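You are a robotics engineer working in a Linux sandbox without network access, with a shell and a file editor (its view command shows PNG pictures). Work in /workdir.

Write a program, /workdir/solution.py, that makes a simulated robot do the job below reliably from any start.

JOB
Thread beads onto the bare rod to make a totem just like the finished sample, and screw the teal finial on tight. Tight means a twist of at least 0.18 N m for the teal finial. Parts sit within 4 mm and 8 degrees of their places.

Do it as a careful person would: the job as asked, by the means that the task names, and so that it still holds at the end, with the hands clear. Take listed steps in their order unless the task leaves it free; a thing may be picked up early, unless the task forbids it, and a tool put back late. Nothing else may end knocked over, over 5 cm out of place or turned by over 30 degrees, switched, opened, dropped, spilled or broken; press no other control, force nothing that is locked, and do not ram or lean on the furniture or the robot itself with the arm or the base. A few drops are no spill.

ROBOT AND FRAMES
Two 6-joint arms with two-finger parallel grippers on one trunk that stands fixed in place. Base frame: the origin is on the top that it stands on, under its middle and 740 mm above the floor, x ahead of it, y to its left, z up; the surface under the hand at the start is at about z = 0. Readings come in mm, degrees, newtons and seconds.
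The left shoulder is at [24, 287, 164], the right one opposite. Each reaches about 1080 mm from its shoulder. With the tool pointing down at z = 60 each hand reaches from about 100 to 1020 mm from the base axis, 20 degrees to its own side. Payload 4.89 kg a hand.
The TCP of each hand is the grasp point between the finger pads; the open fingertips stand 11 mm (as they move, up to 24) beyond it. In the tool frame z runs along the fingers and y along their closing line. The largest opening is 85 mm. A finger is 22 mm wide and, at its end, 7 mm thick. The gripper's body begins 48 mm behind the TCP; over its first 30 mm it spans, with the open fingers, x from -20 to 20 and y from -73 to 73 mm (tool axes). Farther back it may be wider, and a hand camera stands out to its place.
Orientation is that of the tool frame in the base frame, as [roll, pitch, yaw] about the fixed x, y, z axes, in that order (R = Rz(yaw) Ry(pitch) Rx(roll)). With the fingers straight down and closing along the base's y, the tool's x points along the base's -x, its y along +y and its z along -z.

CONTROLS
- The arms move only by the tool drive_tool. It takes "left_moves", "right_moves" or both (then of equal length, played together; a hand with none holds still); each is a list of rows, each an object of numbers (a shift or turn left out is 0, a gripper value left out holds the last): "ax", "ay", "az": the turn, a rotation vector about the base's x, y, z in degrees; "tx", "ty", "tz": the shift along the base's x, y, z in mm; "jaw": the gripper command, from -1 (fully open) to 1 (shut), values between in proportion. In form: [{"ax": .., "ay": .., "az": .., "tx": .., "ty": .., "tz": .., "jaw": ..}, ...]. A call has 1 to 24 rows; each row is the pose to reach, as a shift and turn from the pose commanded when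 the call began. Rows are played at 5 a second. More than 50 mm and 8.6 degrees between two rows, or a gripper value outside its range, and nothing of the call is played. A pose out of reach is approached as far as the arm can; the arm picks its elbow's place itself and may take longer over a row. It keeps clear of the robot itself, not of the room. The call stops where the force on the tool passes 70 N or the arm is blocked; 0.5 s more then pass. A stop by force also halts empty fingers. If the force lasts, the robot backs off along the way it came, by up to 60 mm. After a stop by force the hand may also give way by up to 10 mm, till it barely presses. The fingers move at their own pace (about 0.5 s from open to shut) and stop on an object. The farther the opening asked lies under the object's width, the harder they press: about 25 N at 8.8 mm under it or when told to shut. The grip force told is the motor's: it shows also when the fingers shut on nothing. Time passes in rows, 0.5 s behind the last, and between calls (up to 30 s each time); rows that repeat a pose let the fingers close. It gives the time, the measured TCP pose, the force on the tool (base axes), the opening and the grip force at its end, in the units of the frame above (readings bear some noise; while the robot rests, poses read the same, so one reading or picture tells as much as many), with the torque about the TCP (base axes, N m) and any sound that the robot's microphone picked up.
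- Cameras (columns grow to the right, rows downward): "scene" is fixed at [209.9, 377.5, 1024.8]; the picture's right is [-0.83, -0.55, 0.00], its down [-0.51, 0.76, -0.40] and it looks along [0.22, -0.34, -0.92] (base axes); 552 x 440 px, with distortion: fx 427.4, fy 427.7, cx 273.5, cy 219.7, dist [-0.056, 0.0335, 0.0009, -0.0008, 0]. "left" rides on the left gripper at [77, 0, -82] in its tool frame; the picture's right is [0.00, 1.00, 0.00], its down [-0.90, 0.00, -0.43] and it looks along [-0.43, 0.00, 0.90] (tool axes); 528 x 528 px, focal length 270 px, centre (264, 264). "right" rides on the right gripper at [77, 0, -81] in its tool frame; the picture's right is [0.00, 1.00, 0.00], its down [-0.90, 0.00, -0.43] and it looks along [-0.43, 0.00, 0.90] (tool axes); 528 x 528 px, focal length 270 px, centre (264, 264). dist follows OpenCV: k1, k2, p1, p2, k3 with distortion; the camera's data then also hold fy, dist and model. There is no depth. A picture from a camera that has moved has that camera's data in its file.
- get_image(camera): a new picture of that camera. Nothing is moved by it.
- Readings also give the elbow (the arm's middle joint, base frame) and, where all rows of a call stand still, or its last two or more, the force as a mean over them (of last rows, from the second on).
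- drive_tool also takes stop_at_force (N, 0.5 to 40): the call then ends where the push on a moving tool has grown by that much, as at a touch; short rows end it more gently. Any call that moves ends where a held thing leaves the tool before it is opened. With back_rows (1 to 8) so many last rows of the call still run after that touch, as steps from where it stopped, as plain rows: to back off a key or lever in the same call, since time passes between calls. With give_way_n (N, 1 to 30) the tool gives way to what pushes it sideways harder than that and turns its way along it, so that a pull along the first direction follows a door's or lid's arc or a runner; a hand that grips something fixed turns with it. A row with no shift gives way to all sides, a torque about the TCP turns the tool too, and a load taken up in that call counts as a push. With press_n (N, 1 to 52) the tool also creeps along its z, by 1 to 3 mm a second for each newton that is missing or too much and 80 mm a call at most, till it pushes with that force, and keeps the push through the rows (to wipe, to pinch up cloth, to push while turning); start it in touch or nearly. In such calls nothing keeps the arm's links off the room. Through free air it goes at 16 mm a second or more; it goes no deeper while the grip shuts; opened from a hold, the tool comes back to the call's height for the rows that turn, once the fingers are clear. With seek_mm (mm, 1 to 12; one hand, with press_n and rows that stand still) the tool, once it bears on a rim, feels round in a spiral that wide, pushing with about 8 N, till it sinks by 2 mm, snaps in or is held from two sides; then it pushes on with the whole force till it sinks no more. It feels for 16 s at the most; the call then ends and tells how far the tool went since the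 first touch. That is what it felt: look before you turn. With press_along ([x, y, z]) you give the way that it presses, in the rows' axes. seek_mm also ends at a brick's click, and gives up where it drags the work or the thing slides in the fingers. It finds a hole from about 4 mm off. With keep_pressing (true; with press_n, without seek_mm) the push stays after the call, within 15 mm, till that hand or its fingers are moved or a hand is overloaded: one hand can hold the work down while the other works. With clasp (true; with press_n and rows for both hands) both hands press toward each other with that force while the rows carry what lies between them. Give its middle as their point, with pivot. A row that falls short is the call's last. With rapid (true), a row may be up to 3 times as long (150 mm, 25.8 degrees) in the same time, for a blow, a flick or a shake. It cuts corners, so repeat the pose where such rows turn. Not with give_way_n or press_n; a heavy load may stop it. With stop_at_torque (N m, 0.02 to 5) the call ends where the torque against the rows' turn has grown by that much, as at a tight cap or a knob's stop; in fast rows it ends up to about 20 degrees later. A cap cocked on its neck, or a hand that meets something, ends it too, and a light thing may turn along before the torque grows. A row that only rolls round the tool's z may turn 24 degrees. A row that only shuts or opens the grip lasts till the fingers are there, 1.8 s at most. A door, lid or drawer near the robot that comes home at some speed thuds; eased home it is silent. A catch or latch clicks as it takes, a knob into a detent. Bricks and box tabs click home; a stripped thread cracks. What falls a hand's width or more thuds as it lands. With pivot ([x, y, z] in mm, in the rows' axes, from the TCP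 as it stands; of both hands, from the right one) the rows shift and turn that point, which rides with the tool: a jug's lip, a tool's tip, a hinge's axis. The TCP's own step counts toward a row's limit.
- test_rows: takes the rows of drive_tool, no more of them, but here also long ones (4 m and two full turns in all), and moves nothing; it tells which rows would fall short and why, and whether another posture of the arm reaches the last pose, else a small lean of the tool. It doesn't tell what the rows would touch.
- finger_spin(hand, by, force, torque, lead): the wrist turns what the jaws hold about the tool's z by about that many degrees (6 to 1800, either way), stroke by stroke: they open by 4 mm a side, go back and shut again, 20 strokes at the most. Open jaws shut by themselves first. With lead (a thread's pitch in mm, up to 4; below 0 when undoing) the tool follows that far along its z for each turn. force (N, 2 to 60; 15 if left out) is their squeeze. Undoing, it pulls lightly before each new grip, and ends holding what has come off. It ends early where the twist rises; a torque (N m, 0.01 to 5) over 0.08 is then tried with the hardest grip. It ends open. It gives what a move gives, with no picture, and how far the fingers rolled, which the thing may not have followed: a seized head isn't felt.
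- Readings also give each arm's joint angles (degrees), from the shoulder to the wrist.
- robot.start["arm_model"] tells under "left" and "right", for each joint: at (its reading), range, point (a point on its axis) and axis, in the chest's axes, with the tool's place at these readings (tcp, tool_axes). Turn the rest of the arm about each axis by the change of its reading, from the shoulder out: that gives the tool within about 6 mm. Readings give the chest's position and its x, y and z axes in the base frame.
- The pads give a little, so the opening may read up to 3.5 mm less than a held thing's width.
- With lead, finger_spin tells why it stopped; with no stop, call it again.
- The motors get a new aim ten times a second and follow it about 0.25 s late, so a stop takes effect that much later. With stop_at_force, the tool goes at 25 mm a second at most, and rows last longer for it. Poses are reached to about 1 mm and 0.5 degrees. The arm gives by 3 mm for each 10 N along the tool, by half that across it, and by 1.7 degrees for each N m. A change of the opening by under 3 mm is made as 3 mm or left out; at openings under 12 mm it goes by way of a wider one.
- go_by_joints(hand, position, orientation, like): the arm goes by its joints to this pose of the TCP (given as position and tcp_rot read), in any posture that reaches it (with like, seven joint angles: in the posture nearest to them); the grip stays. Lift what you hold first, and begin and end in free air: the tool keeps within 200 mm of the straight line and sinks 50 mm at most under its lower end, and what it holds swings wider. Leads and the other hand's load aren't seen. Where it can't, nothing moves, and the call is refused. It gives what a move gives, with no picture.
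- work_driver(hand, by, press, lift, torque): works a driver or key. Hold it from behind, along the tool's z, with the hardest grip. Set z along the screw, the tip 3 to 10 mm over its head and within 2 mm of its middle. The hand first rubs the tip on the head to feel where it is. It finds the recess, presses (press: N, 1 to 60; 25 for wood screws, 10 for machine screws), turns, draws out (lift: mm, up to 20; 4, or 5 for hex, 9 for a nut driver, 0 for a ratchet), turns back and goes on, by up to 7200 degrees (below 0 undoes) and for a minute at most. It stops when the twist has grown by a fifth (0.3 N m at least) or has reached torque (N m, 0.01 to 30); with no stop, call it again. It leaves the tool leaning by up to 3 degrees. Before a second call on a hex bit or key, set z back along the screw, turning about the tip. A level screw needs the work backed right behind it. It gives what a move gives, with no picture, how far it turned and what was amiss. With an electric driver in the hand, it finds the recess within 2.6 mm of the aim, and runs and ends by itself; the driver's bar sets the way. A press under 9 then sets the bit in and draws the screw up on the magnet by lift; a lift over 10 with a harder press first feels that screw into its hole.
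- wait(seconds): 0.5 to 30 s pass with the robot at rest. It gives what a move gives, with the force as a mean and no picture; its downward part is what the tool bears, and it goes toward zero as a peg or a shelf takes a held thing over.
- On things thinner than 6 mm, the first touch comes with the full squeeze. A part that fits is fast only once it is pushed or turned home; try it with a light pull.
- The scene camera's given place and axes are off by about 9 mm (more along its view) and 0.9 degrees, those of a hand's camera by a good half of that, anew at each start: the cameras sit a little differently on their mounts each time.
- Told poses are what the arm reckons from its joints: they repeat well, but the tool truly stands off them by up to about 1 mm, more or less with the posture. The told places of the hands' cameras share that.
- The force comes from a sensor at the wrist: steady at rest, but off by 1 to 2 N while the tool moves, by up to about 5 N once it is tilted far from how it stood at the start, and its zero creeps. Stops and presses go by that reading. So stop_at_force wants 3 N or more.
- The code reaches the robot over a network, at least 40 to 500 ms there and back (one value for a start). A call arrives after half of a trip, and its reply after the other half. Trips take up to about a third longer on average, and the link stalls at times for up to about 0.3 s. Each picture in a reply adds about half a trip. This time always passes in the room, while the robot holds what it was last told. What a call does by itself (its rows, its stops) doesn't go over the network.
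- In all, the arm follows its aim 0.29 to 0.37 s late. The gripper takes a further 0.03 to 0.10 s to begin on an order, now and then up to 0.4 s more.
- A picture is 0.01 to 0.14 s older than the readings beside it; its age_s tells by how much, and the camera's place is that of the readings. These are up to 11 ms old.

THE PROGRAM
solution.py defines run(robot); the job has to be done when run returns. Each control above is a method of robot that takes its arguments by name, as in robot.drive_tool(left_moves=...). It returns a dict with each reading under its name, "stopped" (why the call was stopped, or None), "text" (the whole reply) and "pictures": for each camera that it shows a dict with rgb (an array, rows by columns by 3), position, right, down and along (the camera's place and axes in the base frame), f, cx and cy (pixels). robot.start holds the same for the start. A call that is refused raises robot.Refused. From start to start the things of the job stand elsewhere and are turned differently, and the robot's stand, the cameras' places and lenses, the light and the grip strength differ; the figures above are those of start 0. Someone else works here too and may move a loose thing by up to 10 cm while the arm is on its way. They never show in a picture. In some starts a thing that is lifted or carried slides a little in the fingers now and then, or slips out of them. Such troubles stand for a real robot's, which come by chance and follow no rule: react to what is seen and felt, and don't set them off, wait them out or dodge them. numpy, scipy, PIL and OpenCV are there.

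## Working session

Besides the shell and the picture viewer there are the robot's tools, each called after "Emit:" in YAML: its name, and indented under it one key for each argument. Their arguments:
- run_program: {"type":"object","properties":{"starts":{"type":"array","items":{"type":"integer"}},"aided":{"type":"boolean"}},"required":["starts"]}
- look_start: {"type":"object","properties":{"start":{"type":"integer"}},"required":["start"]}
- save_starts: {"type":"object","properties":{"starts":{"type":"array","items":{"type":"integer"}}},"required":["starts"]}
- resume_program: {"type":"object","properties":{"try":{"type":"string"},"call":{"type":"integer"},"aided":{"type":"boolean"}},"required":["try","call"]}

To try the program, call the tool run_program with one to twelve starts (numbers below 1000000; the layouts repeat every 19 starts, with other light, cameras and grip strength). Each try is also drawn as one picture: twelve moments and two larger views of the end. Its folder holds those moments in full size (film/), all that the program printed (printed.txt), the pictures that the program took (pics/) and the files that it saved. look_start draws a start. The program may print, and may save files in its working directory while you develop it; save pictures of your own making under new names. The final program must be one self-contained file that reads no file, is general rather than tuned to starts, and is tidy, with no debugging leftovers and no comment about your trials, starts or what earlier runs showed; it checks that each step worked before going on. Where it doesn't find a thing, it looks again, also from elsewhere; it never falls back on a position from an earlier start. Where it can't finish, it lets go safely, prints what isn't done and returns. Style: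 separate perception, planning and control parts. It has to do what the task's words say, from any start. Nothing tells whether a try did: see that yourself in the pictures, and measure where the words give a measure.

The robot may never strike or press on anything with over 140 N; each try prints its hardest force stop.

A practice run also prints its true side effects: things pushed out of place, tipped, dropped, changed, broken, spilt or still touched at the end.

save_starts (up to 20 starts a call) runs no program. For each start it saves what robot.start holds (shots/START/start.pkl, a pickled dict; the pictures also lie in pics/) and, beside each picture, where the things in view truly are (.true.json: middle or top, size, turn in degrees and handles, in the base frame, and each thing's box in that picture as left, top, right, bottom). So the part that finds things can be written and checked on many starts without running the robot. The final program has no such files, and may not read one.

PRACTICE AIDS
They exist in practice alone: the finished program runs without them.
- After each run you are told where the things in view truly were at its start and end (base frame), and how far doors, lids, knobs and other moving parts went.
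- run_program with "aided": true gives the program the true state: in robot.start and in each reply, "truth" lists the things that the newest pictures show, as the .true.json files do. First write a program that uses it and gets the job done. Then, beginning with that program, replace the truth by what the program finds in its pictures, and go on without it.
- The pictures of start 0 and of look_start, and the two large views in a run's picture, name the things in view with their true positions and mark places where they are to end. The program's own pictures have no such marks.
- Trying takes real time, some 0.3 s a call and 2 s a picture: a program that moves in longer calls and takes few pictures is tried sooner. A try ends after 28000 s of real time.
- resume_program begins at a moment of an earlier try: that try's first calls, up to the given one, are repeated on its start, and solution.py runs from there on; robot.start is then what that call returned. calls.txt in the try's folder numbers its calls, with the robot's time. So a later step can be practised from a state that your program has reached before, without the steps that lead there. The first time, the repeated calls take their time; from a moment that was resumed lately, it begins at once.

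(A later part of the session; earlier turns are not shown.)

```bash
cd /workdir; awk '/^==/{s=$2} /bead \[/{ if ($0 !~ /\] -?[0-9.]+ 0 \[12.0/) print s, $0}' all.txt; python3 -c "
import pickle,numpy as np,cv2
d=pickle.load(open('shots/2/start.pkl','rb'))
im=d['pictures']['scene']['rgb'][:,:,::-1]
a=cv2.resize(im[55:260,225:345],None,fx=5,fy=5,interpolation=cv2.INTER_CUBIC)
b=cv2.resize(im[90:295,330:450],None,fx=5,fy=5,interpolation=cv2.INTER_CUBIC)
c=cv2.resize(im[200:405,160:280],None,fx=5,fy=5,interpolation=cv2.INTER_CUBIC)
cv2.imwrite('tmp/a.png',np.hstack([a,b,c]))
"
```

```text
0     blue ball bead [134.0, 21.0, 14.0] [40.0, 38.0, 28.0] 5.0 0 [0.0, 28.0]
0     red drum bead [160.0, -65.0, 17.0] [31.0, 29.0, 24.0] -24.0 32 [-3.0, 37.0]
1     red drum bead [187.0, 40.0, 12.0] [31.0, 29.0, 24.0] 45.0 0 [0.0, 24.0]
2     yellow ball bead [384.0, 473.0, 19.0] [40.0, 38.0, 28.0] -174.0 90 [-6.0, 44.0]
3     blue ball bead [200.0, -112.0, 14.0] [40.0, 38.0, 28.0] 20.0 0 [0.0, 28.0]
3     yellow ball bead [454.0, 445.0, 14.0] [40.0, 38.0, 28.0] 99.0 180 [0.0, 28.0]
4     green cone bead [172.0, -262.0, 12.0] [50.0, 48.0, 24.0] 154.0 0 [0.0, 24.0]
5     blue ball bead [174.0, -69.0, 14.0] [40.0, 38.0, 28.0] 144.0 0 [0.0, 28.0]
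5     yellow ball bead [347.0, 428.0, 19.0] [40.0, 38.0, 28.0] -171.0 90 [0.0, 38.0]
6     blue ball bead [191.0, -151.0, 14.0] [40.0, 38.0, 28.0] 102.0 0 [0.0, 28.0]
6     red ring bead [385.0, -375.0, 7.0] [40.0, 38.0, 14.0] -2.0 0 [0.0, 14.0]
7     blue ball bead [193.0, 111.0, 14.0] [40.0, 38.0, 28.0] 125.0 0 [0.0, 28.0]
7     green cone bead [190.0, -254.0, 12.0] [50.0, 48.0, 24.0] 130.0 0 [0.0, 24.0]
7     red drum bead [186.0, 227.0, 15.0] [31.0, 29.0, 24.0] 87.0 90 [-6.0, 36.0]
8     blue ball bead [140.0, 3.0, 14.0] [40.0, 38.0, 28.0] -147.0 0 [0.0, 28.0]
8     red drum bead [138.0, 38.0, 15.0] [31.0, 29.0, 24.0] -91.0 90 [-6.0, 36.0]
9     green cone bead [188.0, -141.0, 12.0] [50.0, 48.0, 24.0] -42.0 0 [0.0, 24.0]
9     red drum bead [182.0, 84.0, 12.0] [31.0, 29.0, 24.0] 15.0 0 [0.0, 24.0]
10     blue ball bead [197.0, 60.0, 18.0] [40.0, 38.0, 28.0] 57.0 27 [-7.0, 43.0]
10     red drum bead [188.0, -9.0, 12.0] [31.0, 29.0, 24.0] -137.0 0 [0.0, 24.0]
11     green cone bead [200.0, -329.0, 19.0] [50.0, 48.0, 24.0] 16.0 20 [-3.0, 41.0]
11     red ring bead [407.0, -357.0, 14.0] [40.0, 38.0, 14.0] -140.0 26 [-5.0, 32.0]
12     red drum bead [155.0, 161.0, 12.0] [31.0, 29.0, 24.0] -120.0 0 [0.0, 24.0]
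13     red drum bead [185.0, 137.0, 12.0] [31.0, 29.0, 24.0] -13.0 0 [0.0, 24.0]
14     blue ball bead [188.0, -48.0, 14.0] [40.0, 38.0, 28.0] -148.0 0 [0.0, 28.0]
14     green cone bead [241.0, -304.0, 21.0] [50.0, 48.0, 24.0] -101.0 27 [-3.0, 45.0]
14     red drum bead [188.0, 86.0, 12.0] [31.0, 29.0, 24.0] -158.0 0 [0.0, 24.0]
15     blue ball bead [181.0, 185.0, 14.0] [40.0, 38.0, 28.0] -126.0 0 [0.0, 28.0]
15     green cone bead [204.0, -102.0, 20.0] [50.0, 48.0, 24.0] 115.0 24 [-4.0, 44.0]
15     red drum bead [188.0, -23.0, 12.0] [31.0, 29.0, 24.0] -76.0 0 [0.0, 24.0]
16     blue ball bead [187.0, 24.0, 14.0] [40.0, 38.0, 28.0] 62.0 0 [0.0, 28.0]
17     green cone bead [259.0, -357.0, 20.0] [50.0, 48.0, 24.0] 146.0 24 [-5.0, 45.0]
18     blue ball bead [136.0, -18.0, 14.0] [40.0, 38.0, 28.0] -155.0 0 [0.0, 28.0]
18     green cone bead [153.0, -262.0, 20.0] [50.0, 48.0, 24.0] -68.0 23 [-3.0, 43.0]
18     red drum bead [145.0, -93.0, 15.0] [31.0, 29.0, 24.0] 101.0 90 [-6.0, 36.0]
```

View /workdir/tmp/a.png

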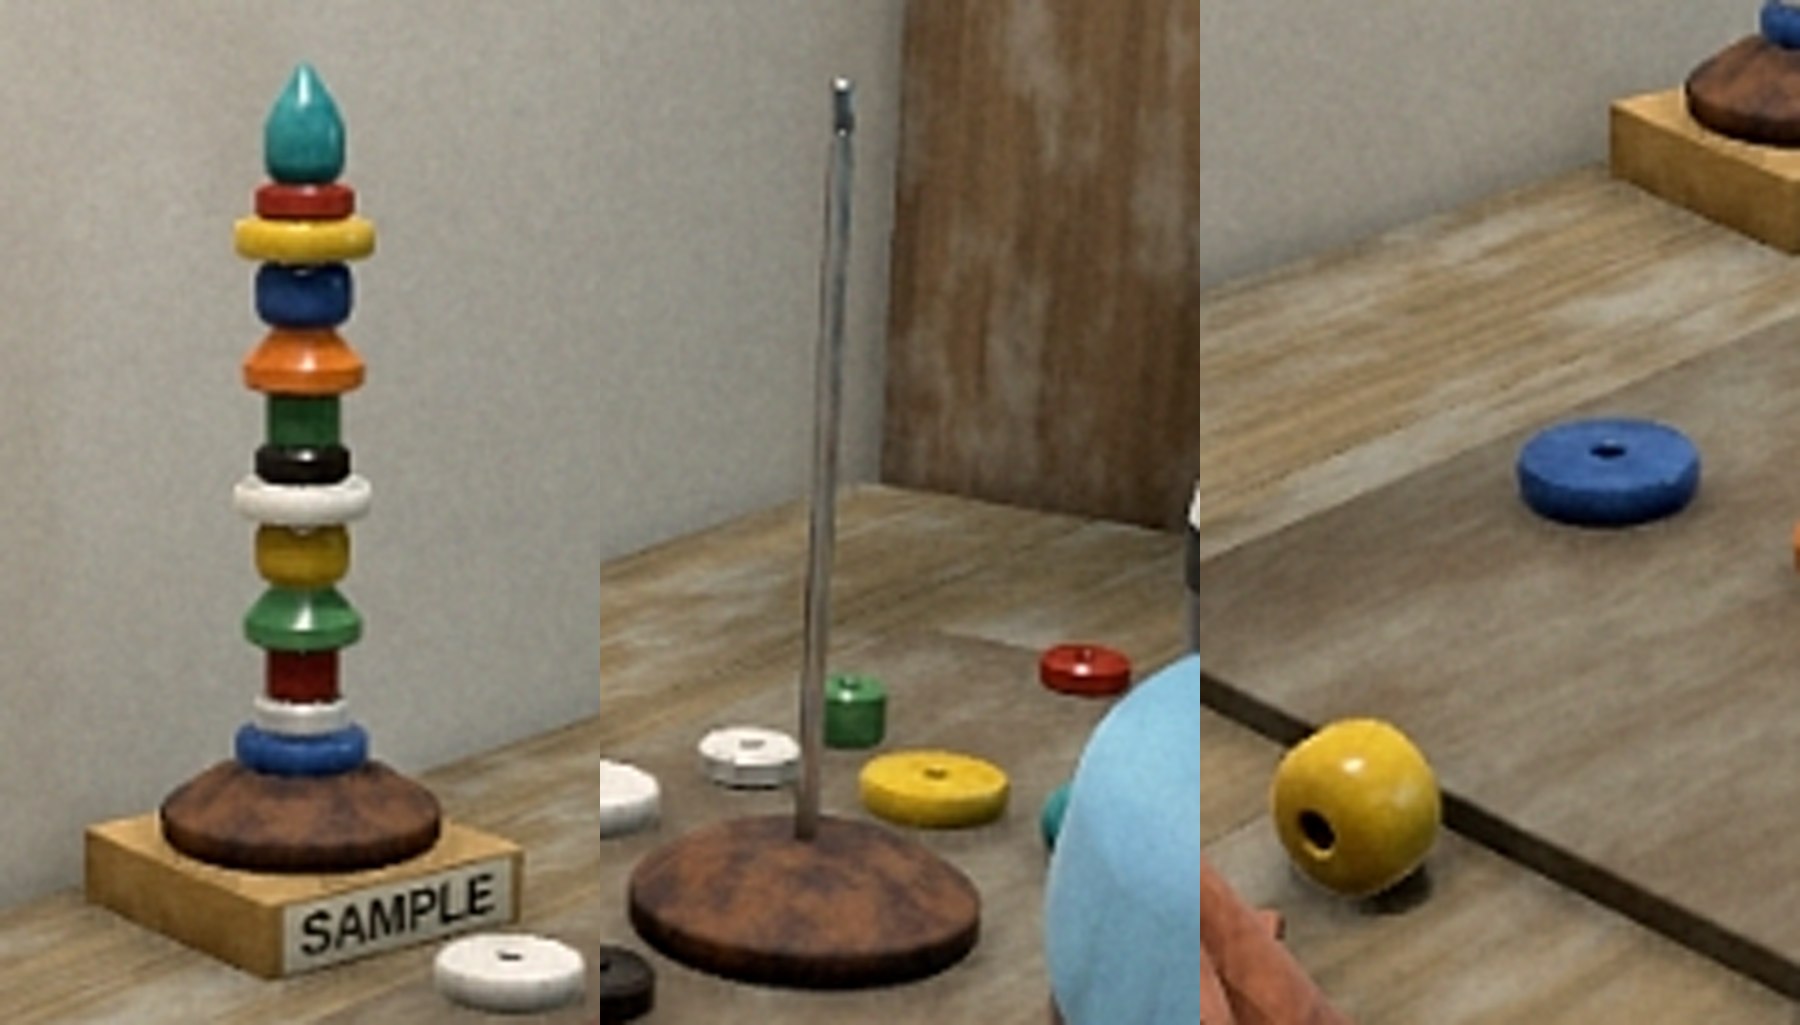

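```bash
cd /workdir; cat > lib0.py <<'EOF'
import numpy as np, pickle, time
from scipy.spatial.transform import Rotation as Rot
def rot(v): return Rot.from_rotvec(np.radians(v)).as_matrix()
DOWN=np.diag([-1.,1.,-1.])
def ori(yaw=0,tilt=0):
    # tilt>0: tool points away from the camera side (forward for yaw 0)
    return rot([0,0,yaw])@rot([0,-tilt,0])@DOWN
class B:
    def __init__(s,robot):
        s.r=robot; s.last=robot.start; s.shots=[]
    def pose(s,h):
        return np.array(s.last[h+'_position']),Rot.from_euler('xyz',s.last[h+'_tcp_rot'],degrees=True).as_matrix()
    def move(s,h,p=None,R=None,jaw=None,step=45,astep=8,show=False,**kw):
        p0,R0=s.pose(h)
        p=p0 if p is None else np.array(p,float); R=R0 if R is None else R
        for _ in range(5):
            p0,R0=s.pose(h)
            d=p-p0; w=np.degrees(Rot.from_matrix(R@R0.T).as_rotvec())
            n=max(1,int(np.ceil(max(np.linalg.norm(d)/step,np.linalg.norm(w)/astep))))
            rows=[]
            for i in range(1,min(n,24)+1):
                f=i/n
                row=dict(tx=d[0]*f,ty=d[1]*f,tz=d[2]*f,ax=w[0]*f,ay=w[1]*f,az=w[2]*f)
                row={k:float(v) for k,v in row.items()}
                if jaw is not None: row['jaw']=jaw
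                rows.append(row)
            t=time.time()
            s.last=s.r.drive_tool(**{h+'_moves':rows},**kw)
            q,Q=s.pose(h)
            print('move',h,np.round(p,1),'->',q,'ang err %.2f'%np.degrees(Rot.from_matrix(R@Q.T).magnitude()),'stopped',s.last['stopped'],'F',s.last[h+'_ft_force'],'gap',s.last[h+'_finger_gap'],'t',s.last['time_s'],'pics',list(s.last.get('pictures',{})),'real %.1f'%(time.time()-t))
            if show: print(s.last['text'])
            if n<=24 or s.last['stopped']: break
        return s.last
    def shot(s,c,tag=''):
        t=time.time()
        r=s.r.get_image(camera=c)
        s.shots.append(dict(tag=tag,cam=c,reply=r,last={k:v for k,v in s.last.items() if k!='pictures'}))
        print('shot',c,tag,'real %.1f'%(time.time()-t))
        return r
    def save(s): pickle.dump(s.shots,open('shots.pkl','wb'))
    def truth(s,r=None):
        r=r or s.last
        return {t['name']:t for t in r['truth']}
EOF
cat lib0.py > solution.py; cat >> solution.py <<'EOF'
def run(robot):
    b=B(robot)
    print(robot.start.keys()); print([m for m in dir(robot) if not m.startswith('_')])
    print(robot.start['truth'])
    T=b.truth()
    for h in ['left','right']:
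        p,R=b.pose(h); b.move(h,[p[0],p[1],450],show=True)
    b.move('left',[420,300,450],ori(0,-25))
    r=b.shot('left','survey'); print(r['text']); print(r.keys())
    b.move('right',[420,-250,450],ori(0,-25))
    b.shot('right','survey'); b.shot('scene','survey')
    b.move('right',[400,-450,450],ori(0,0))
    b.move('left',[420,232,300],ori(0,0))
    b.move('left',[417,232,80],ori(0,0)); b.shot('left','cone')
    b.move('left',[417,232,30],ori(0,0)); b.shot('left','cone')
    b.move('left',[417,232,80],ori(0,0))
    b.move('left',[332,148,80],ori(0,0)); b.shot('left','disc')
    b.move('left',[332,148,350],ori(0,0))
    b.move('left',[334,23,350],ori(0,0)); b.shot('left','rod')
    b.move('left',[334,23,300],ori(0,0)); b.shot('left','rod')
    b.move('left',[334,23,350],ori(0,0))
    b.move('left',[334,23,350],ori(0,0),jaw=1); b.shot('left','shut')
    b.move('left',[400,300,400],ori(0,0),jaw=-1)
    b.move('right',[400,-200,400],ori(0,0))
    b.move('right',[400,-200,200],ori(0,30)); b.shot('right','sample')
    b.move('right',[338,-192,100],ori(0,0)); b.shot('right','finial')
    b.move('right',[338,-192,300],ori(0,0))
    b.save()
EOF
```

```text
(no output)
```

Emit:
run_program:
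  starts: [0]
  aided: true

```text
start 0: the program ran to its end; ended at 36 s after 31 calls; force stops 0; side effects: none; picture: runs/002_start0/film.png
truly, at the start (base frame, mm): totem foot middle [334.0, 23.0, 155.0], turned -89.0 degrees; blue disc bead middle [469.0, -1.0, 20.0], turned 29.0 degrees; white ring bead middle [449.0, -105.0, 19.0], turned -53.0 degrees; red drum bead middle [160.0, -65.0, 17.0], turned -24.0 degrees; green cone bead middle [241.0, -333.0, 24.0], turned -90.0 degrees; yellow ball bead middle [376.0, 388.0, 26.0], turned 41.0 degrees; white disc bead middle [299.0, -115.0, 20.0], turned 75.0 degrees; black ring bead middle [413.0, 162.0, 19.0], turned 96.0 degrees; green drum bead middle [407.0, -181.0, 24.0], turned 48.0 degrees; orange cone bead middle [417.0, 232.0, 24.0], turned -11.0 degrees; blue ball bead middle [134.0, 21.0, 14.0], turned 5.0 degrees; yellow disc bead middle [332.0, 148.0, 20.0], turned -89.0 degrees; red ring bead middle [428.0, -323.0, 19.0], turned -160.0 degrees; teal finial middle [338.0, -192.0, 36.0], turned 91.0 degrees; finished sample totem middle [597.0, -199.0, 177.0], turned -98.0 degrees; bead board middle [334.0, 23.0, 6.0], turned -89.0 degrees
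truly, at the end (base frame, mm): totem foot middle [334.0, 23.0, 155.0], turned -89.0 degrees; blue disc bead middle [469.0, -1.0, 20.0], turned 29.0 degrees; white ring bead middle [449.0, -105.0, 19.0], turned -53.0 degrees; red drum bead middle [160.0, -65.0, 17.0], turned -24.0 degrees; green cone bead middle [241.0, -333.0, 24.0], turned -90.0 degrees; yellow ball bead middle [376.0, 388.0, 26.0], turned 41.0 degrees; white disc bead middle [299.0, -115.0, 20.0], turned 75.0 degrees; black ring bead middle [413.0, 162.0, 19.0], turned 96.0 degrees; green drum bead middle [407.0, -181.0, 24.0], turned 48.0 degrees; orange cone bead middle [417.0, 232.0, 24.0], turned -11.0 degrees; blue ball bead middle [134.0, 21.0, 14.0], turned 5.0 degrees; yellow disc bead middle [332.0, 148.0, 20.0], turned -89.0 degrees; red ring bead middle [428.0, -323.0, 19.0], turned -160.0 degrees; teal finial middle [338.0, -192.0, 36.0], turned 91.0 degrees; blue drum bead middle [238.0, -194.0, 24.0], turned -89.0 degrees; finished sample totem middle [597.0, -199.0, 177.0], turned -98.0 degrees
h', 'pictures'])
move right [ 420. -250.  450.] -> [ 419.8 -250.1  450.1] ang err 0.14 stopped None F [1.5, -0.8, -0.2] gap 85.3 t 6.6 pics [] real 1.2
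shot right survey real 0.7
shot scene survey real 0.6
move right [ 400. -450.  450.] -> [ 399.8 -450.2  449.5] ang err 0.37 stopped None F [-0.5, 0.1, -0.4] gap 85.3 t 9.2 pics [] real 1.5
move left [420. 232. 300.] -> [419.6 232.6 300.1] ang err 0.22 stopped None F [0.0, -0.3, 0.1] gap 85.3 t 11.0 pics [] real 1.3
move left [417. 232.  80.] -> [416.5 232.1  80.3] ang err 0.22 stopped None F [-0.8, -0.3, 0.3] gap 85.3 t 12.8 pics [] real 1.3
shot left cone real 0.7
move left [417. 232.  30.] -> [417.7 232.   30.4] ang err 0.17 stopped None F [-0.6, 0.5, 3.4] gap 85.3 t 14.3 pics [] real 1.2
shot left cone real 0.7
move left [417. 232.  80.] -> [416.6 232.   79.2] ang err 0.24 stopped None F [0.1, -0.8, -0.4] gap 85.3 t 15.9 pics [] real 1.4
move left [332. 148.  80.] -> [331.5 147.3  79.9] ang err 0.58 stopped None F [-0.9, -0.4, -0.6] gap 85.3 t 17.2 pics [] real 1.0
shot left disc real 0.5
move left [332. 148. 350.] -> [332.3 149.  350.7] ang err 0.22 stopped None F [-0.6, -0.2, -0.1] gap 85.3 t 19.7 pics [] real 1.7
move left [334.  23. 350.] -> [334.1  21.8 348.8] ang err 0.17 stopped None F [-0.5, 0.0, -0.4] gap 85.3 t 21.2 pics [] real 1.2
shot left rod real 0.5
move left [334.  23. 300.] -> [334.3  24.4 300.8] ang err 0.24 stopped None F [-0.4, -0.5, -0.2] gap 85.3 t 22.7 pics [] real 1.0
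shot left rod real 0.5
move left [334.  23. 350.] -> [334.   22.6 349.7] ang err 0.14 stopped None F [-0.4, -0.6, -0.8] gap 85.3 t 24.2 pics [] real 1.0
move left [334.  23. 350.] -> [334.2  22.4 350.3] ang err 0.25 stopped None F [-0.5, -0.2, -0.6] gap 0.0 t 25.8 pics [] real 1.2
shot left shut real 0.7
move left [400. 300. 400.] -> [399.2 300.4 399.5] ang err 0.37 stopped None F [0.1, -0.5, -0.1] gap 85.3 t 28.3 pics [] real 1.7
move right [ 400. -200.  400.] -> [ 400.  -199.9  400.1] ang err 0.30 stopped None F [-0.6, 0.5, 0.1] gap 85.3 t 30.3 pics [] real 1.5
move right [ 400. -200.  200.] -> [ 399.9 -200.7  200.5] ang err 0.20 stopped None F [-2.1, 0.7, 0.1] gap 85.3 t 32.1 pics [] real 1.3
shot right sample real 0.6
move right [ 338. -192.  100.] -> [ 337.8 -191.8   99.4] ang err 0.37 stopped None F [-0.2, -0.2, 0.1] gap 85.3 t 34.1 pics [] real 1.4
shot right finial real 0.6
move right [ 338. -192.  300.] -> [ 337.7 -191.7  300.8] ang err 0.30 stopped None F [-0.4, 0.0, -0.6] gap 85.3 t 36.3 pics [] real 1.4
```

```bash
cd /workdir; ls runs/002_start0 runs/002_start0/pics; head -c 5500 runs/002_start0/printed.txt | cut -c1-600; head -20 runs/002_start0/calls.txt | cut -c1-200; python3 -c "
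import pickle,numpy as np,cv2
S=pickle.load(open('runs/002_start0/shots.pkl','rb'))
ims=[]
for s in S:
    im=s['reply']['pictures'][s['cam']]['rgb'][:,:,::-1]
    ims.append(cv2.resize(im,(528,528)))
ims+= [ims[0]*0]*(12-len(ims))
cv2.imwrite('tmp/a.png',np.vstack([np.hstack(ims[i*4:i*4+4]) for i in range(3)]))
"
```

```text
runs/002_start0:
calls.txt
film
film.png
pics
printed.txt
shots.pkl
solution.py

runs/002_start0/pics:
000_left.json
000_left.png
000_right.json
000_right.png
000_scene.json
000_scene.png
004_left.json
004_left.png
007_right.json
007_right.png
008_scene.json
008_scene.png
013_left.json
013_left.png
015_left.json
015_left.png
018_left.json
018_left.png
022_left.json
022_left.png
024_left.json
024_left.png
028_left.json
028_left.png
033_right.json
033_right.png
035_right.json
035_right.png
dict_keys(['stopped', 'text', 'time_s', 'left_position', 'left_tcp_rot', 'left_ft_force', 'left_wrist_torque', 'left_finger_gap', 'left_grasp_force', 'left_joint angles', 'left_elbow', 'right_position', 'right_tcp_rot', 'right_ft_force', 'right_wrist_torque', 'right_finger_gap', 'right_grasp_force', 'right_joint angles', 'right_elbow', 'chest position', 'chest axes', 'truth', 'pictures', 'arm_model'])
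['Refused', 'start']
[{'name': 'totem foot', 'centre': [334.0, 23.0, 155.0], 'size': [120.0, 120.0, 286.0], 'yaw': -89.0, 'tilt': 0, 'foot_top_z': [12.0, 298.0]}, {'name': 'blue disc bead', 'centre': [469.0, -1.0, 20.0], 'size': [57.0, 54.0, 15.0], 'yaw': 29.0, 'tilt': 0, 'foot_top_z': [12.0, 27.0]}, {'name': 'white ring bead', 'centre': [449.0, -105.0, 19.0], 'size': [40.0, 38.0, 14.0], 'yaw': -53.0, 'tilt': 0, 'foot_top_z': [12.0, 26.0]}, {'name': 'red drum bead', 'centre': [160.0, -65.0, 17.0], 'size': [31.0, 29.0, 24.0], 'yaw': -24.0, 'tilt': 32, 'foot_top_z': [-3.0, 37.0]}, {'name': 'green cone bead', 'centre
move left [577.2 141.3 450. ] -> [576.5 141.1 450.8] ang err 0.10 stopped None F [-0.8, -0.5, -0.6] gap 85.3 t 1.5 pics [] real 1.2
time_s: 1.5
left_position: [576.5, 141.1, 450.8]
left_tcp_rot: [180.0, 0.1, 180.0]
left_ft_force: [-0.8, -0.5, -0.6]
left_wrist_torque: [0.07, -0.11, -0.01]
left_finger_gap: 85.3
left_grasp_force: 0.1
left_joint angles: [15.2, 13.1, 0.0, 59.9, 73.1, 90.0, 15.2]
left_elbow: [151.1, 387.9, 578.2]
right_position: [501.8, -250.5, 339.7]
right_tcp_rot: [-180.0, 0.0, 180.0]
right_ft_force: [-0.3, 0.3, -0.2]
right_wrist_torque: [-0.03, -0.03, 0.0]
right_finger_gap: 85.3
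right_grasp_force: 0.1
right_joint angles: [4.5, -5.1, 0.0, 96.0, 90.9, 90.0, 4.5]
right_elbow: [21.8, -416.1, 587.0]
left joints allow a turn about the tool's z of: [190.0, -160.0]
chest position: [0.1, -0.0, 163.9]
chest axes: [[1.0, 0.0, 0.0], [0.0, 1.0, 0.0], [0.0, 0.0, 1.0]]
move right [ 501.8 -250.5  450. ] -> [ 501.6 -250.5  449.8] ang err 0.10 stopped None F [-0.9, -0.5, -0.6] gap 85.3 t 2.9 pics [] real 1.0
time_s: 2.9
left_position: [576.7, 141.2, 450.3]
left_tcp_rot: [180.0, 0.0, 180.0]
left_ft_force: [-0.9, -0.5, -0.4]
left_wrist_torque: [0.07, -0.13, 0.0]
left_finger_gap: 85.3
left_grasp_force: 0.0
left_joint angles: [15.2, 13.2, 0.0, 59.8, 73.0, 90.0, 15.2]
left_elbow: [152.1, 388.0, 577.8]
right_position: [501.6, -250.5, 449.8]
right_tcp_rot: [-180.0, 0.1, 180.0]
right_ft_force: [-0.9, -0.5, -0.6]
right_wrist_torque: [0.05, -0.1, 0.0]
right_finger_gap: 85.3
right_grasp_force: 0.0
right_joint angles: [4.5, -3.4, 0.0, 78.1, 74.8, 90.0, 4.5]
right_elbow: [33.9, -414.7, 588.0]
right joints allow a turn about the tool's z of: [170.0, -180.0]
chest position: [0.1, -0.0, 163.9]
chest axes: [[1.0, 0.0, 0.0], [0.0, 1.0, 0.0], [0.0, 0.0, 1.0]]
move left [420. 300. 450.] -> [419.6 300.3 449.8] ang err 0.36 stopped None F [-1.2, -1.2, -0.7] gap 85.3 t 4.7 pics [] real 1.3
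shot left survey real 0.7
taken
dict_keys(['stopped', 'text', 'taken', 'truth', 'pictures'])
move right [ 420. -250.  450.] -> [ 419.8 -250.1  450.1] ang err 0.14 stopped None F [1.5, -0.8, -0.2] gap 85.3 t 6.6 pics [] real 1.2
shot right survey real 0.7
shot scene survey real 0.6
move right [ 400. -450.  450.] -> [ 399.8 -450.2  449.5] ang err 0.37 stopped None F [-0.5, 0.1, -0.4] gap 85.3 t 9.2 pics [] real 1.5
move left [420. 232. 300.] -> [419.6 232.6 300.1] ang err 0.22 stopped None F [0.0, -0.3, 0.1] gap 85.3 t 11.0 pics [] real 1.3
move left [417. 232.  80.] -> [416.5 232.1  80.3] ang err 0.22 stopped None F [-0.8, -0.3, 0.3] gap 85.3 t 12.8 pics [] real 1.3
shot left cone real 0.7
move left [417. 232.  30.] -> [417.7 232.   30.4] ang err 0.17 stopped None F [-0.6, 0.5, 3.4] gap 85.3 t 14.3 pics [] real 1.2
shot left cone real 0.7
move left [417. 232.  80.] -> [416.6 232.   79.2] ang err 0.2
1 1.5 s drive_tool
2 2.9 s drive_tool
3 4.7 s drive_tool
4 4.9 s get_image
5 6.6 s drive_tool
6 6.8 s get_image
7 7.1 s get_image
8 9.2 s drive_tool
9 11.0 s drive_tool
10 12.8 s drive_tool
11 13.0 s get_image
12 14.3 s drive_tool
13 14.6 s get_image
14 15.9 s drive_tool
15 17.2 s drive_tool
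16 17.4 s get_image
17 19.7 s drive_tool
18 21.2 s drive_tool
19 21.4 s get_image
20 22.7 s drive_tool
```

View /workdir/tmp/a.png

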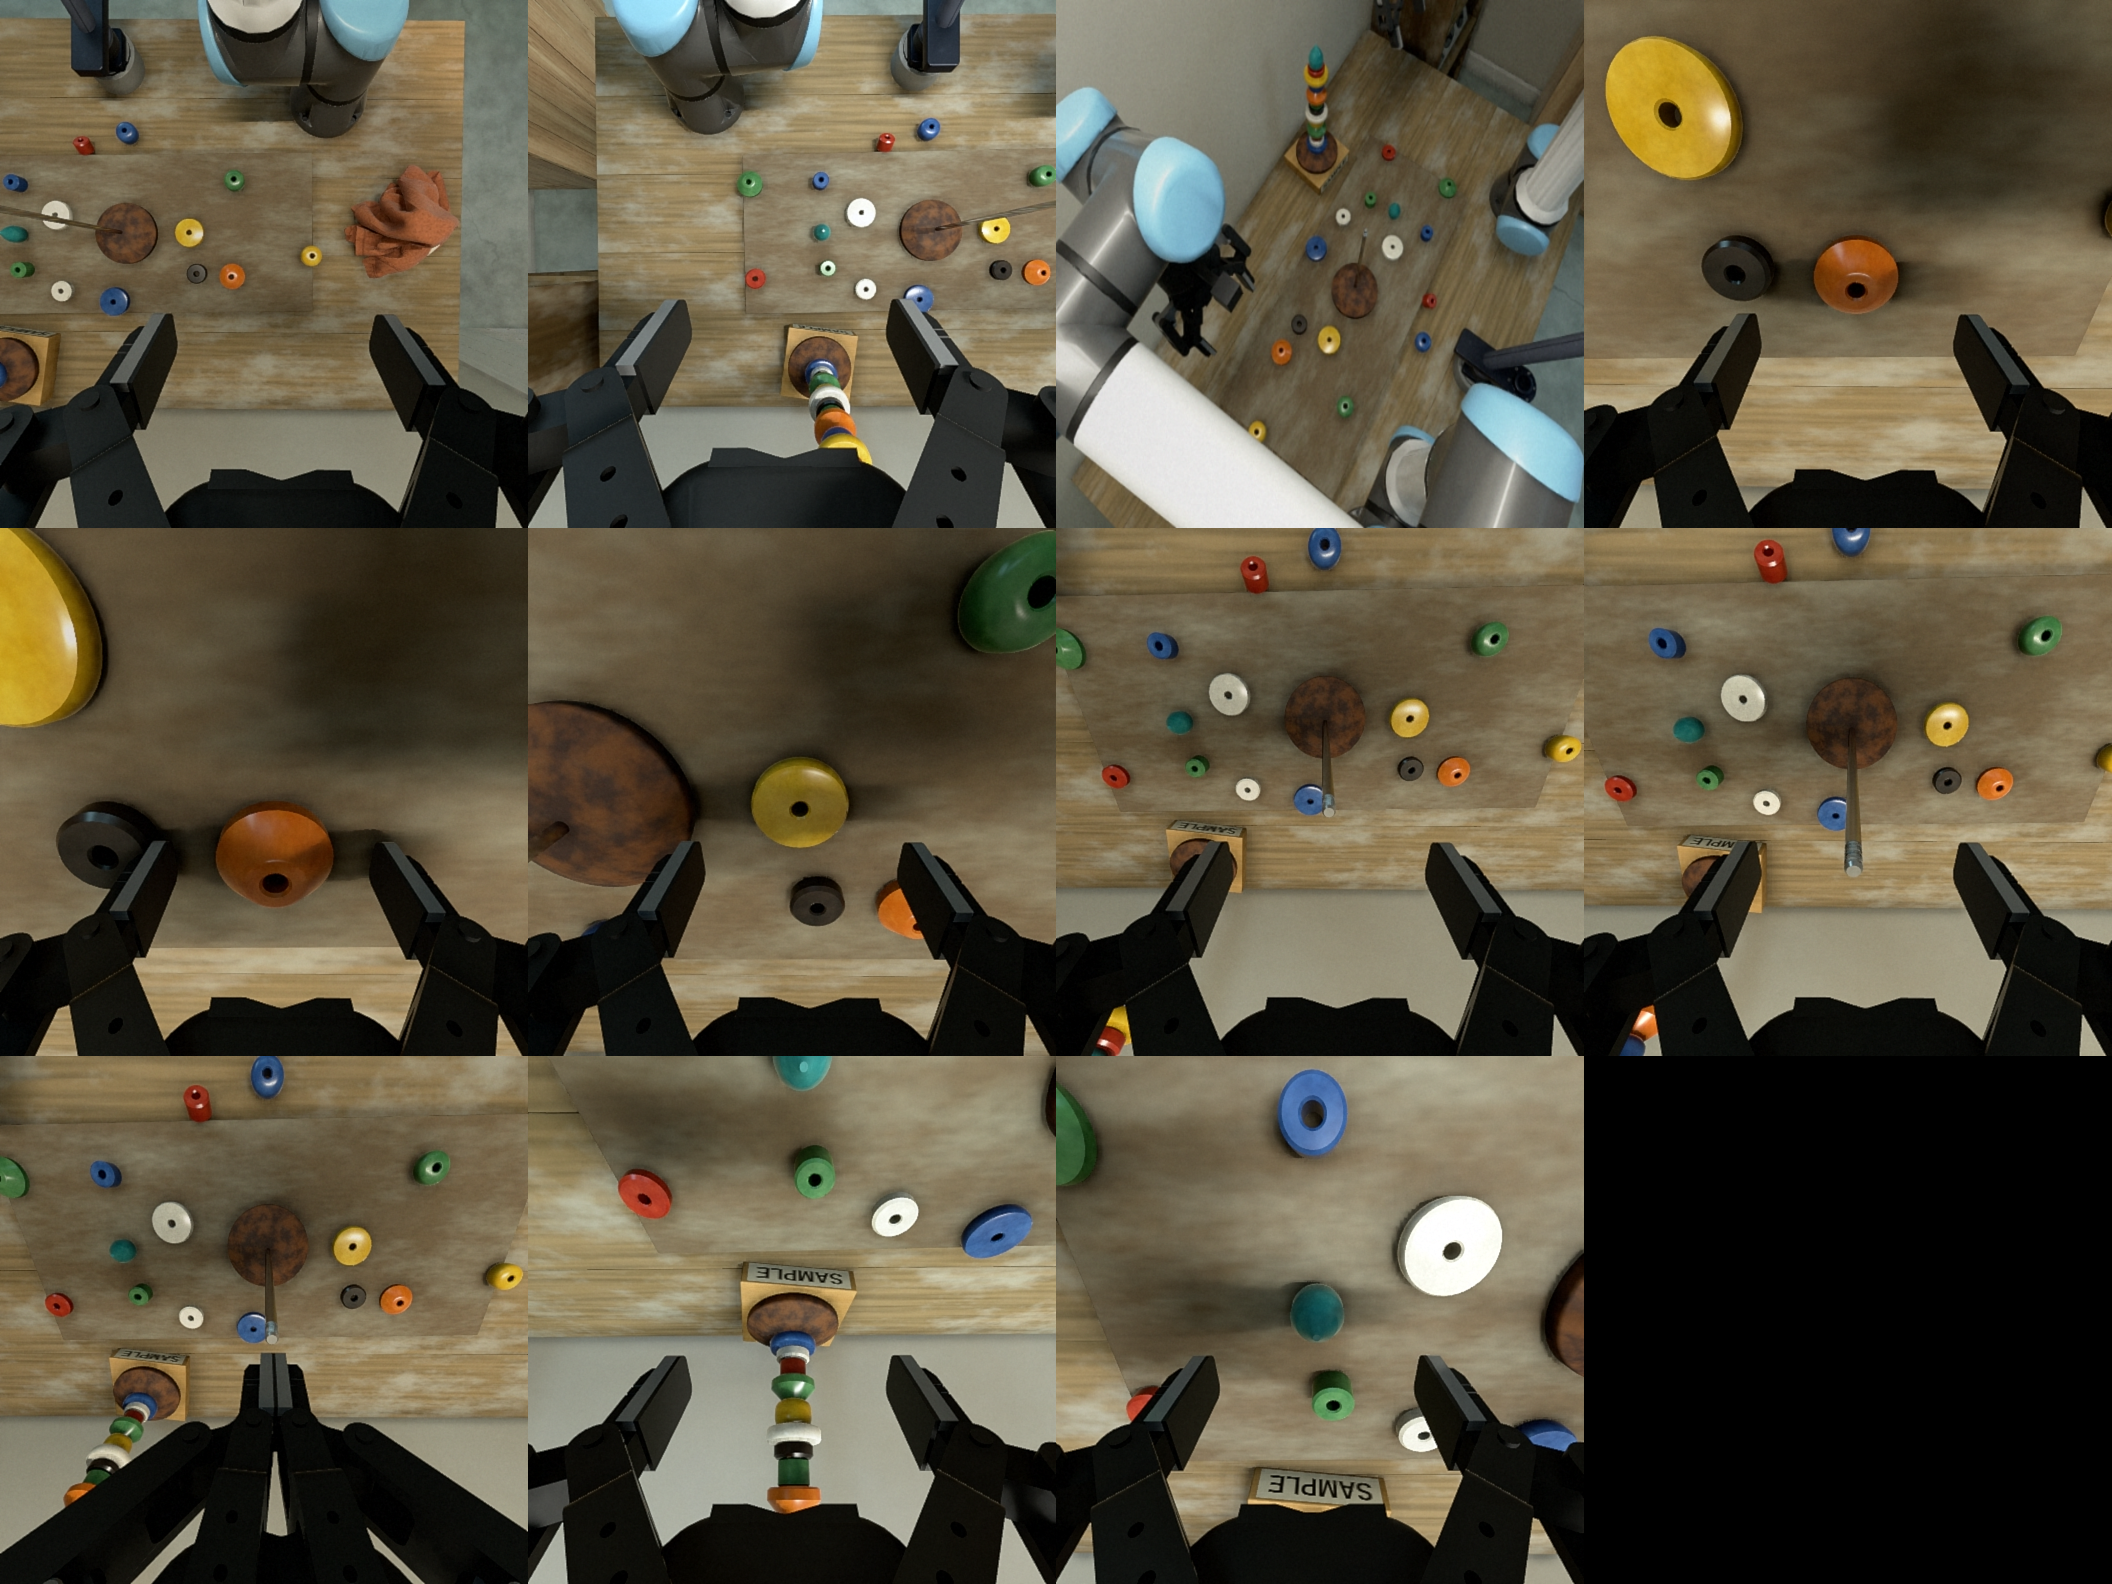

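```bash
cd /workdir; cat > lib0.py <<'EOF'
import numpy as np, pickle, time
from scipy.spatial.transform import Rotation as Rot
def rot(v): return Rot.from_rotvec(np.radians(v)).as_matrix()
DOWN=np.diag([-1.,1.,-1.])
def ori(yaw=0,tilt=0):
    return rot([0,0,yaw])@rot([0,-tilt,0])@DOWN
def tip(w): return 11+np.sqrt(57.15**2-(w/2-5)**2)-43.1
def jaw(w): return float(1-2*w/85)
class B:
    def __init__(s,robot):
        s.r=robot; s.last=robot.start; s.shots=[]; s.cmd={h:s.pose(h) for h in ['left','right']}; s.T={}
        s.upd(robot.start)
    def upd(s,r):
        for t in r.get('truth',[]): s.T[t['name']]=t
    def pose(s,h):
        return np.array(s.last[h+'_position']),Rot.from_euler('xyz',s.last[h+'_tcp_rot'],degrees=True).as_matrix()
    def rep(s,h,tag):
        L=s.last
        print(tag,h,L[h+'_position'],L[h+'_tcp_rot'],'stop',L['stopped'],'F',L[h+'_ft_force'],'T',L[h+'_wrist_torque'],'gap',L[h+'_finger_gap'],L[h+'_grasp_force'],'t',L['time_s'],[l for l in L['text'].split('\n') if not l.startswith(('left','right','chest','time'))])
    def move(s,h,p=None,R=None,jaw=None,step=45,astep=8,show=False,hold=0,**kw):
        p0,R0=s.cmd[h]
        p=p0 if p is None else np.array(p,float); R=R0 if R is None else R
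        for _ in range(5):
            p0,R0=s.cmd[h]
            d=p-p0; w=np.degrees(Rot.from_matrix(R@R0.T).as_rotvec())
            n=max(1,int(np.ceil(max(np.linalg.norm(d)/step,np.linalg.norm(w)/astep))))
            rows=[]
            for i in range(1,min(n+hold,24)+1):
                f=min(1,i/n)
                row=dict(tx=d[0]*f,ty=d[1]*f,tz=d[2]*f,ax=w[0]*f,ay=w[1]*f,az=w[2]*f)
                row={k:float(v) for k,v in row.items()}
                if jaw is not None: row['jaw']=jaw
                rows.append(row)
            s.last=s.r.drive_tool(**{h+'_moves':rows},**kw)
            s.cmd[h]=(p0+d*f,rot(w*f)@R0)
            if s.last['stopped'] or 'press_n' in kw: s.cmd[h]=s.pose(h)
            s.rep(h,'move %s'%np.round(p,1))
            if show: print(s.last['text'])
            if n<=24 or s.last['stopped']: break
        return s.last
    def shot(s,c,tag=''):
        r=s.r.get_image(camera=c); s.upd(r)
        s.shots.append(dict(tag=tag,cam=c,reply=r,last={k:v for k,v in s.last.items() if k!='pictures'}))
        return r
    def save(s): pickle.dump(s.shots,open('shots.pkl','wb'))
EOF
cat lib0.py > solution.py; cat >> solution.py <<'EOF'
ORDER=['blue disc','white ring','red drum','green cone','yellow ball','white disc','black ring','green drum','orange cone','blue ball','yellow disc','red ring']
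def run(robot):
    b=B(robot)
    home={'left':[380,380,420],'right':[380,-380,420]}
    for h in ['left','right']:
        p,R=b.pose(h); b.move(h,[p[0],p[1],450]); b.move(h,home[h],ori()); b.shot(h)
    rod=np.array(b.T['totem foot']['centre'][:2])
    for n in ORDER:
        t=b.T[n+' bead']; c=np.array(t['centre']); d=t['size'][1]; H=t['size'][2]
        h='left' if c[1]>0 else 'right'
        yaw={'black ring':90,'orange cone':90,'yellow disc':90,'white disc':60}.get(n,0)*(1 if h=='right' else -1)
        if n=='red drum': yaw=0
        print('====',n,t)
        z=max(c[2]-H/2+2,c[2]-8)+tip(d)
        if n=='red drum': z=13+tip(d)
        b.move(h,[c[0],c[1],420],ori(yaw),jaw=jaw(d+16))
        b.move(h,[c[0],c[1],z+50]); 
        b.move(h,[c[0],c[1],z],stop_at_force=8,hold=2)
        b.move(h,jaw=1,hold=2)
        b.move(h,[c[0],c[1],380]); b.shot(h,'held '+n)
        off=z-c[2]
        b.move(h,[rod[0],rod[1],380],ori(0))
        b.move(h,[rod[0],rod[1],298+H/2+off+5],hold=2); b.shot(h,'over '+n); print(b.T[n+' bead'],b.T['totem foot'])
        b.move(h,[rod[0],rod[1],298+H/2+off-40],stop_at_force=4); b.shot(h,'on '+n)
        if b.last['stopped']:
            b.move(h,press_n=8,seek_mm=5,hold=2,show=True)
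        b.move(h,jaw=jaw(d+16),hold=2); b.shot(h,'let '+n); print(b.T[n+' bead'])
        b.move(h,[rod[0],rod[1],400]); b.move(h,home[h])
        b.save()
    b.shot('scene')
    h='right'; t=b.T['teal finial']; c=np.array(t['centre'])
    b.move(h,[c[0],c[1],420],ori(0),jaw=jaw(55))
    b.move(h,[c[0],c[1],100]);b.move(h,[c[0],c[1],12+8+tip(33)],stop_at_force=8)
    b.move(h,jaw=1,hold=2); b.move(h,[c[0],c[1],380]); b.shot(h,'held finial')
    b.move(h,[rod[0],rod[1],380]); b.move(h,[rod[0],rod[1],298+8+tip(33)+5],hold=2); b.shot(h,'over finial'); b.shot('scene')
    b.move(h,[rod[0],rod[1],298+8+tip(33)-20],stop_at_force=4); b.shot(h,'on finial'); print(b.T['teal finial'])
    for i in range(3):
        b.last=robot.finger_spin(hand=h,by=1080,force=20,torque=0.25,lead=1.25); print(b.last['text']); b.cmd[h]=b.pose(h)
        b.shot(h,'spin'); print(b.T['teal finial'],b.T['totem foot'])
    b.move(h,[rod[0],rod[1],420]); b.move(h,home[h],ori()); b.shot('scene')
    b.save()
EOF
```

```text
(no output)
```

Emit:
run_program:
  starts: [0]
  aided: true

```text
start 0: the program ran to its end; ended at 370 s after 210 calls; force stops 0; side effects: bead blue ball was dropped, not set down; bead yellow ball was dropped, not set down; bead blue disc was dropped, not set down; picture: runs/003_start0/film.png
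truly, at the start (base frame, mm): totem foot middle [334.0, 23.0, 155.0], turned -89.0 degrees; blue disc bead middle [469.0, -1.0, 20.0], turned 29.0 degrees; white ring bead middle [449.0, -105.0, 19.0], turned -53.0 degrees; red drum bead middle [160.0, -65.0, 17.0], turned -24.0 degrees; green cone bead middle [241.0, -333.0, 24.0], turned -90.0 degrees; yellow ball bead middle [376.0, 388.0, 26.0], turned 41.0 degrees; white disc bead middle [299.0, -115.0, 20.0], turned 75.0 degrees; black ring bead middle [413.0, 162.0, 19.0], turned 96.0 degrees; green drum bead middle [407.0, -181.0, 24.0], turned 48.0 degrees; orange cone bead middle [417.0, 232.0, 24.0], turned -11.0 degrees; blue ball bead middle [134.0, 21.0, 14.0], turned 5.0 degrees; yellow disc bead middle [332.0, 148.0, 20.0], turned -89.0 degrees; red ring bead middle [428.0, -323.0, 19.0], turned -160.0 degrees; teal finial middle [338.0, -192.0, 36.0], turned 91.0 degrees; finished sample totem middle [597.0, -199.0, 177.0], turned -98.0 degrees; bead board middle [334.0, 23.0, 6.0], turned -89.0 degrees
truly, at the end (base frame, mm): totem foot middle [334.0, 23.0, 155.0], turned -89.0 degrees; blue disc bead middle [335.0, 23.0, 52.0], turned 37.0 degrees; white ring bead middle [334.0, 23.0, 66.0], turned -51.0 degrees; red drum bead middle [335.0, 22.0, 85.0], turned -28.0 degrees; green cone bead middle [241.0, -333.0, 24.0], turned -90.0 degrees; yellow ball bead middle [334.0, 22.0, 111.0], turned 30.0 degrees; white disc bead middle [299.0, -115.0, 20.0], turned 75.0 degrees; black ring bead middle [334.0, 23.0, 132.0], turned 176.0 degrees; green drum bead middle [407.0, -181.0, 24.0], turned 48.0 degrees; orange cone bead middle [398.0, 316.0, 24.0], turned -11.0 degrees; yellow disc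 bead middle [335.0, 24.0, 175.0], turned -3.0 degrees; red ring bead middle [428.0, -323.0, 19.0], turned -160.0 degrees; teal finial middle [338.0, -192.0, 36.0], turned 91.0 degrees; green ball bead middle [230.0, 236.0, 26.0], turned -89.0 degrees; finished sample totem middle [597.0, -199.0, 177.0], turned -98.0 degrees
 379.9, 415.9]
left_tcp_rot: [-179.9, -0.2, 179.9]
left_ft_force: [-1.1, -0.5, -0.1]
left_mean force: [-1.08, -0.53, -0.02]
left_wrist_torque: [0.07, -0.16, 0.0]
left_finger_gap: 70.4
left_grasp_force: 0.0
left_joint angles: [-17.4, -25.3, 0.0, 99.0, 73.5, 90.0, -17.5]
left_elbow: [-111.2, 358.8, 547.8]
right_position: [333.4, 23.6, 408.9]
right_tcp_rot: [180.0, 0.0, -179.9]
right_ft_force: [-0.8, 0.2, 0.3]
right_mean force: [-0.73, 0.44, 0.2]
right_wrist_torque: [-0.03, -0.12, 0.02]
right_finger_gap: 0.0
right_grasp_force: 19.9
right_joint angles: [43.4, 2.2, 0.0, 78.7, 80.9, 90.0, 43.4]
right_elbow: [66.8, -404.1, 588.9]
chest position: [0.1, -0.0, 163.9]
chest axes: [[1.0, 0.0, 0.0], [0.0, 1.0, 0.0], [0.0, 0.0, 1.0]]
fingers rolled: 0.0
strokes: 0
stopped: the jaws are shut, and hold nothing
{'name': 'teal finial', 'centre': [338.0, -192.0, 36.0], 'size': [33.0, 33.0, 47.0], 'yaw': 91.0, 'tilt': 0, 'foot_top_z': [12.0, 59.0]} {'name': 'totem foot', 'centre': [334.0, 23.0, 155.0], 'size': [120.0, 120.0, 286.0], 'yaw': -89.0, 'tilt': 0, 'foot_top_z': [12.0, 298.0]}
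time_s: 365.5
left_position: [380.5, 379.9, 415.9]
left_tcp_rot: [-179.9, -0.2, 179.9]
left_ft_force: [-1.1, -0.6, -0.1]
left_mean force: [-1.05, -0.57, 0.0]
left_wrist_torque: [0.09, -0.17, 0.0]
left_finger_gap: 70.4
left_grasp_force: 0.0
left_joint angles: [-17.4, -25.3, 0.0, 99.0, 73.5, 90.0, -17.5]
left_elbow: [-111.2, 358.8, 547.8]
right_position: [333.4, 23.6, 408.9]
right_tcp_rot: [180.0, 0.0, -179.9]
right_ft_force: [-1.1, 0.3, 0.1]
right_mean force: [-0.74, 0.43, 0.19]
right_wrist_torque: [-0.04, -0.16, 0.02]
right_finger_gap: 0.0
right_grasp_force: 20.0
right_joint angles: [43.4, 2.2, 0.0, 78.7, 80.9, 90.0, 43.4]
right_elbow: [66.8, -404.1, 588.9]
chest position: [0.1, -0.0, 163.9]
chest axes: [[1.0, 0.0, 0.0], [0.0, 1.0, 0.0], [0.0, 0.0, 1.0]]
fingers rolled: 0.0
strokes: 0
stopped: the jaws are shut, and hold nothing
{'name': 'teal finial', 'centre': [338.0, -192.0, 36.0], 'size': [33.0, 33.0, 47.0], 'yaw': 91.0, 'tilt': 0, 'foot_top_z': [12.0, 59.0]} {'name': 'totem foot', 'centre': [334.0, 23.0, 155.0], 'size': [120.0, 120.0, 286.0], 'yaw': -89.0, 'tilt': 0, 'foot_top_z': [12.0, 298.0]}
move [334.  23. 420.] right [334.1, 22.3, 419.4] [180.0, 0.0, -179.9] stop None F [-0.9, 0.4, -0.6] T [-0.03, -0.13, -0.02] gap 0.0 20.3 t 366.8 []
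move [ 380. -380.  420.] right [379.1, -380.2, 419.8] [179.7, 0.0, -179.9] stop None F [-0.7, 0.4, -0.3] T [-0.05, -0.09, 0.0] gap 0.0 19.8 t 369.6 []
```

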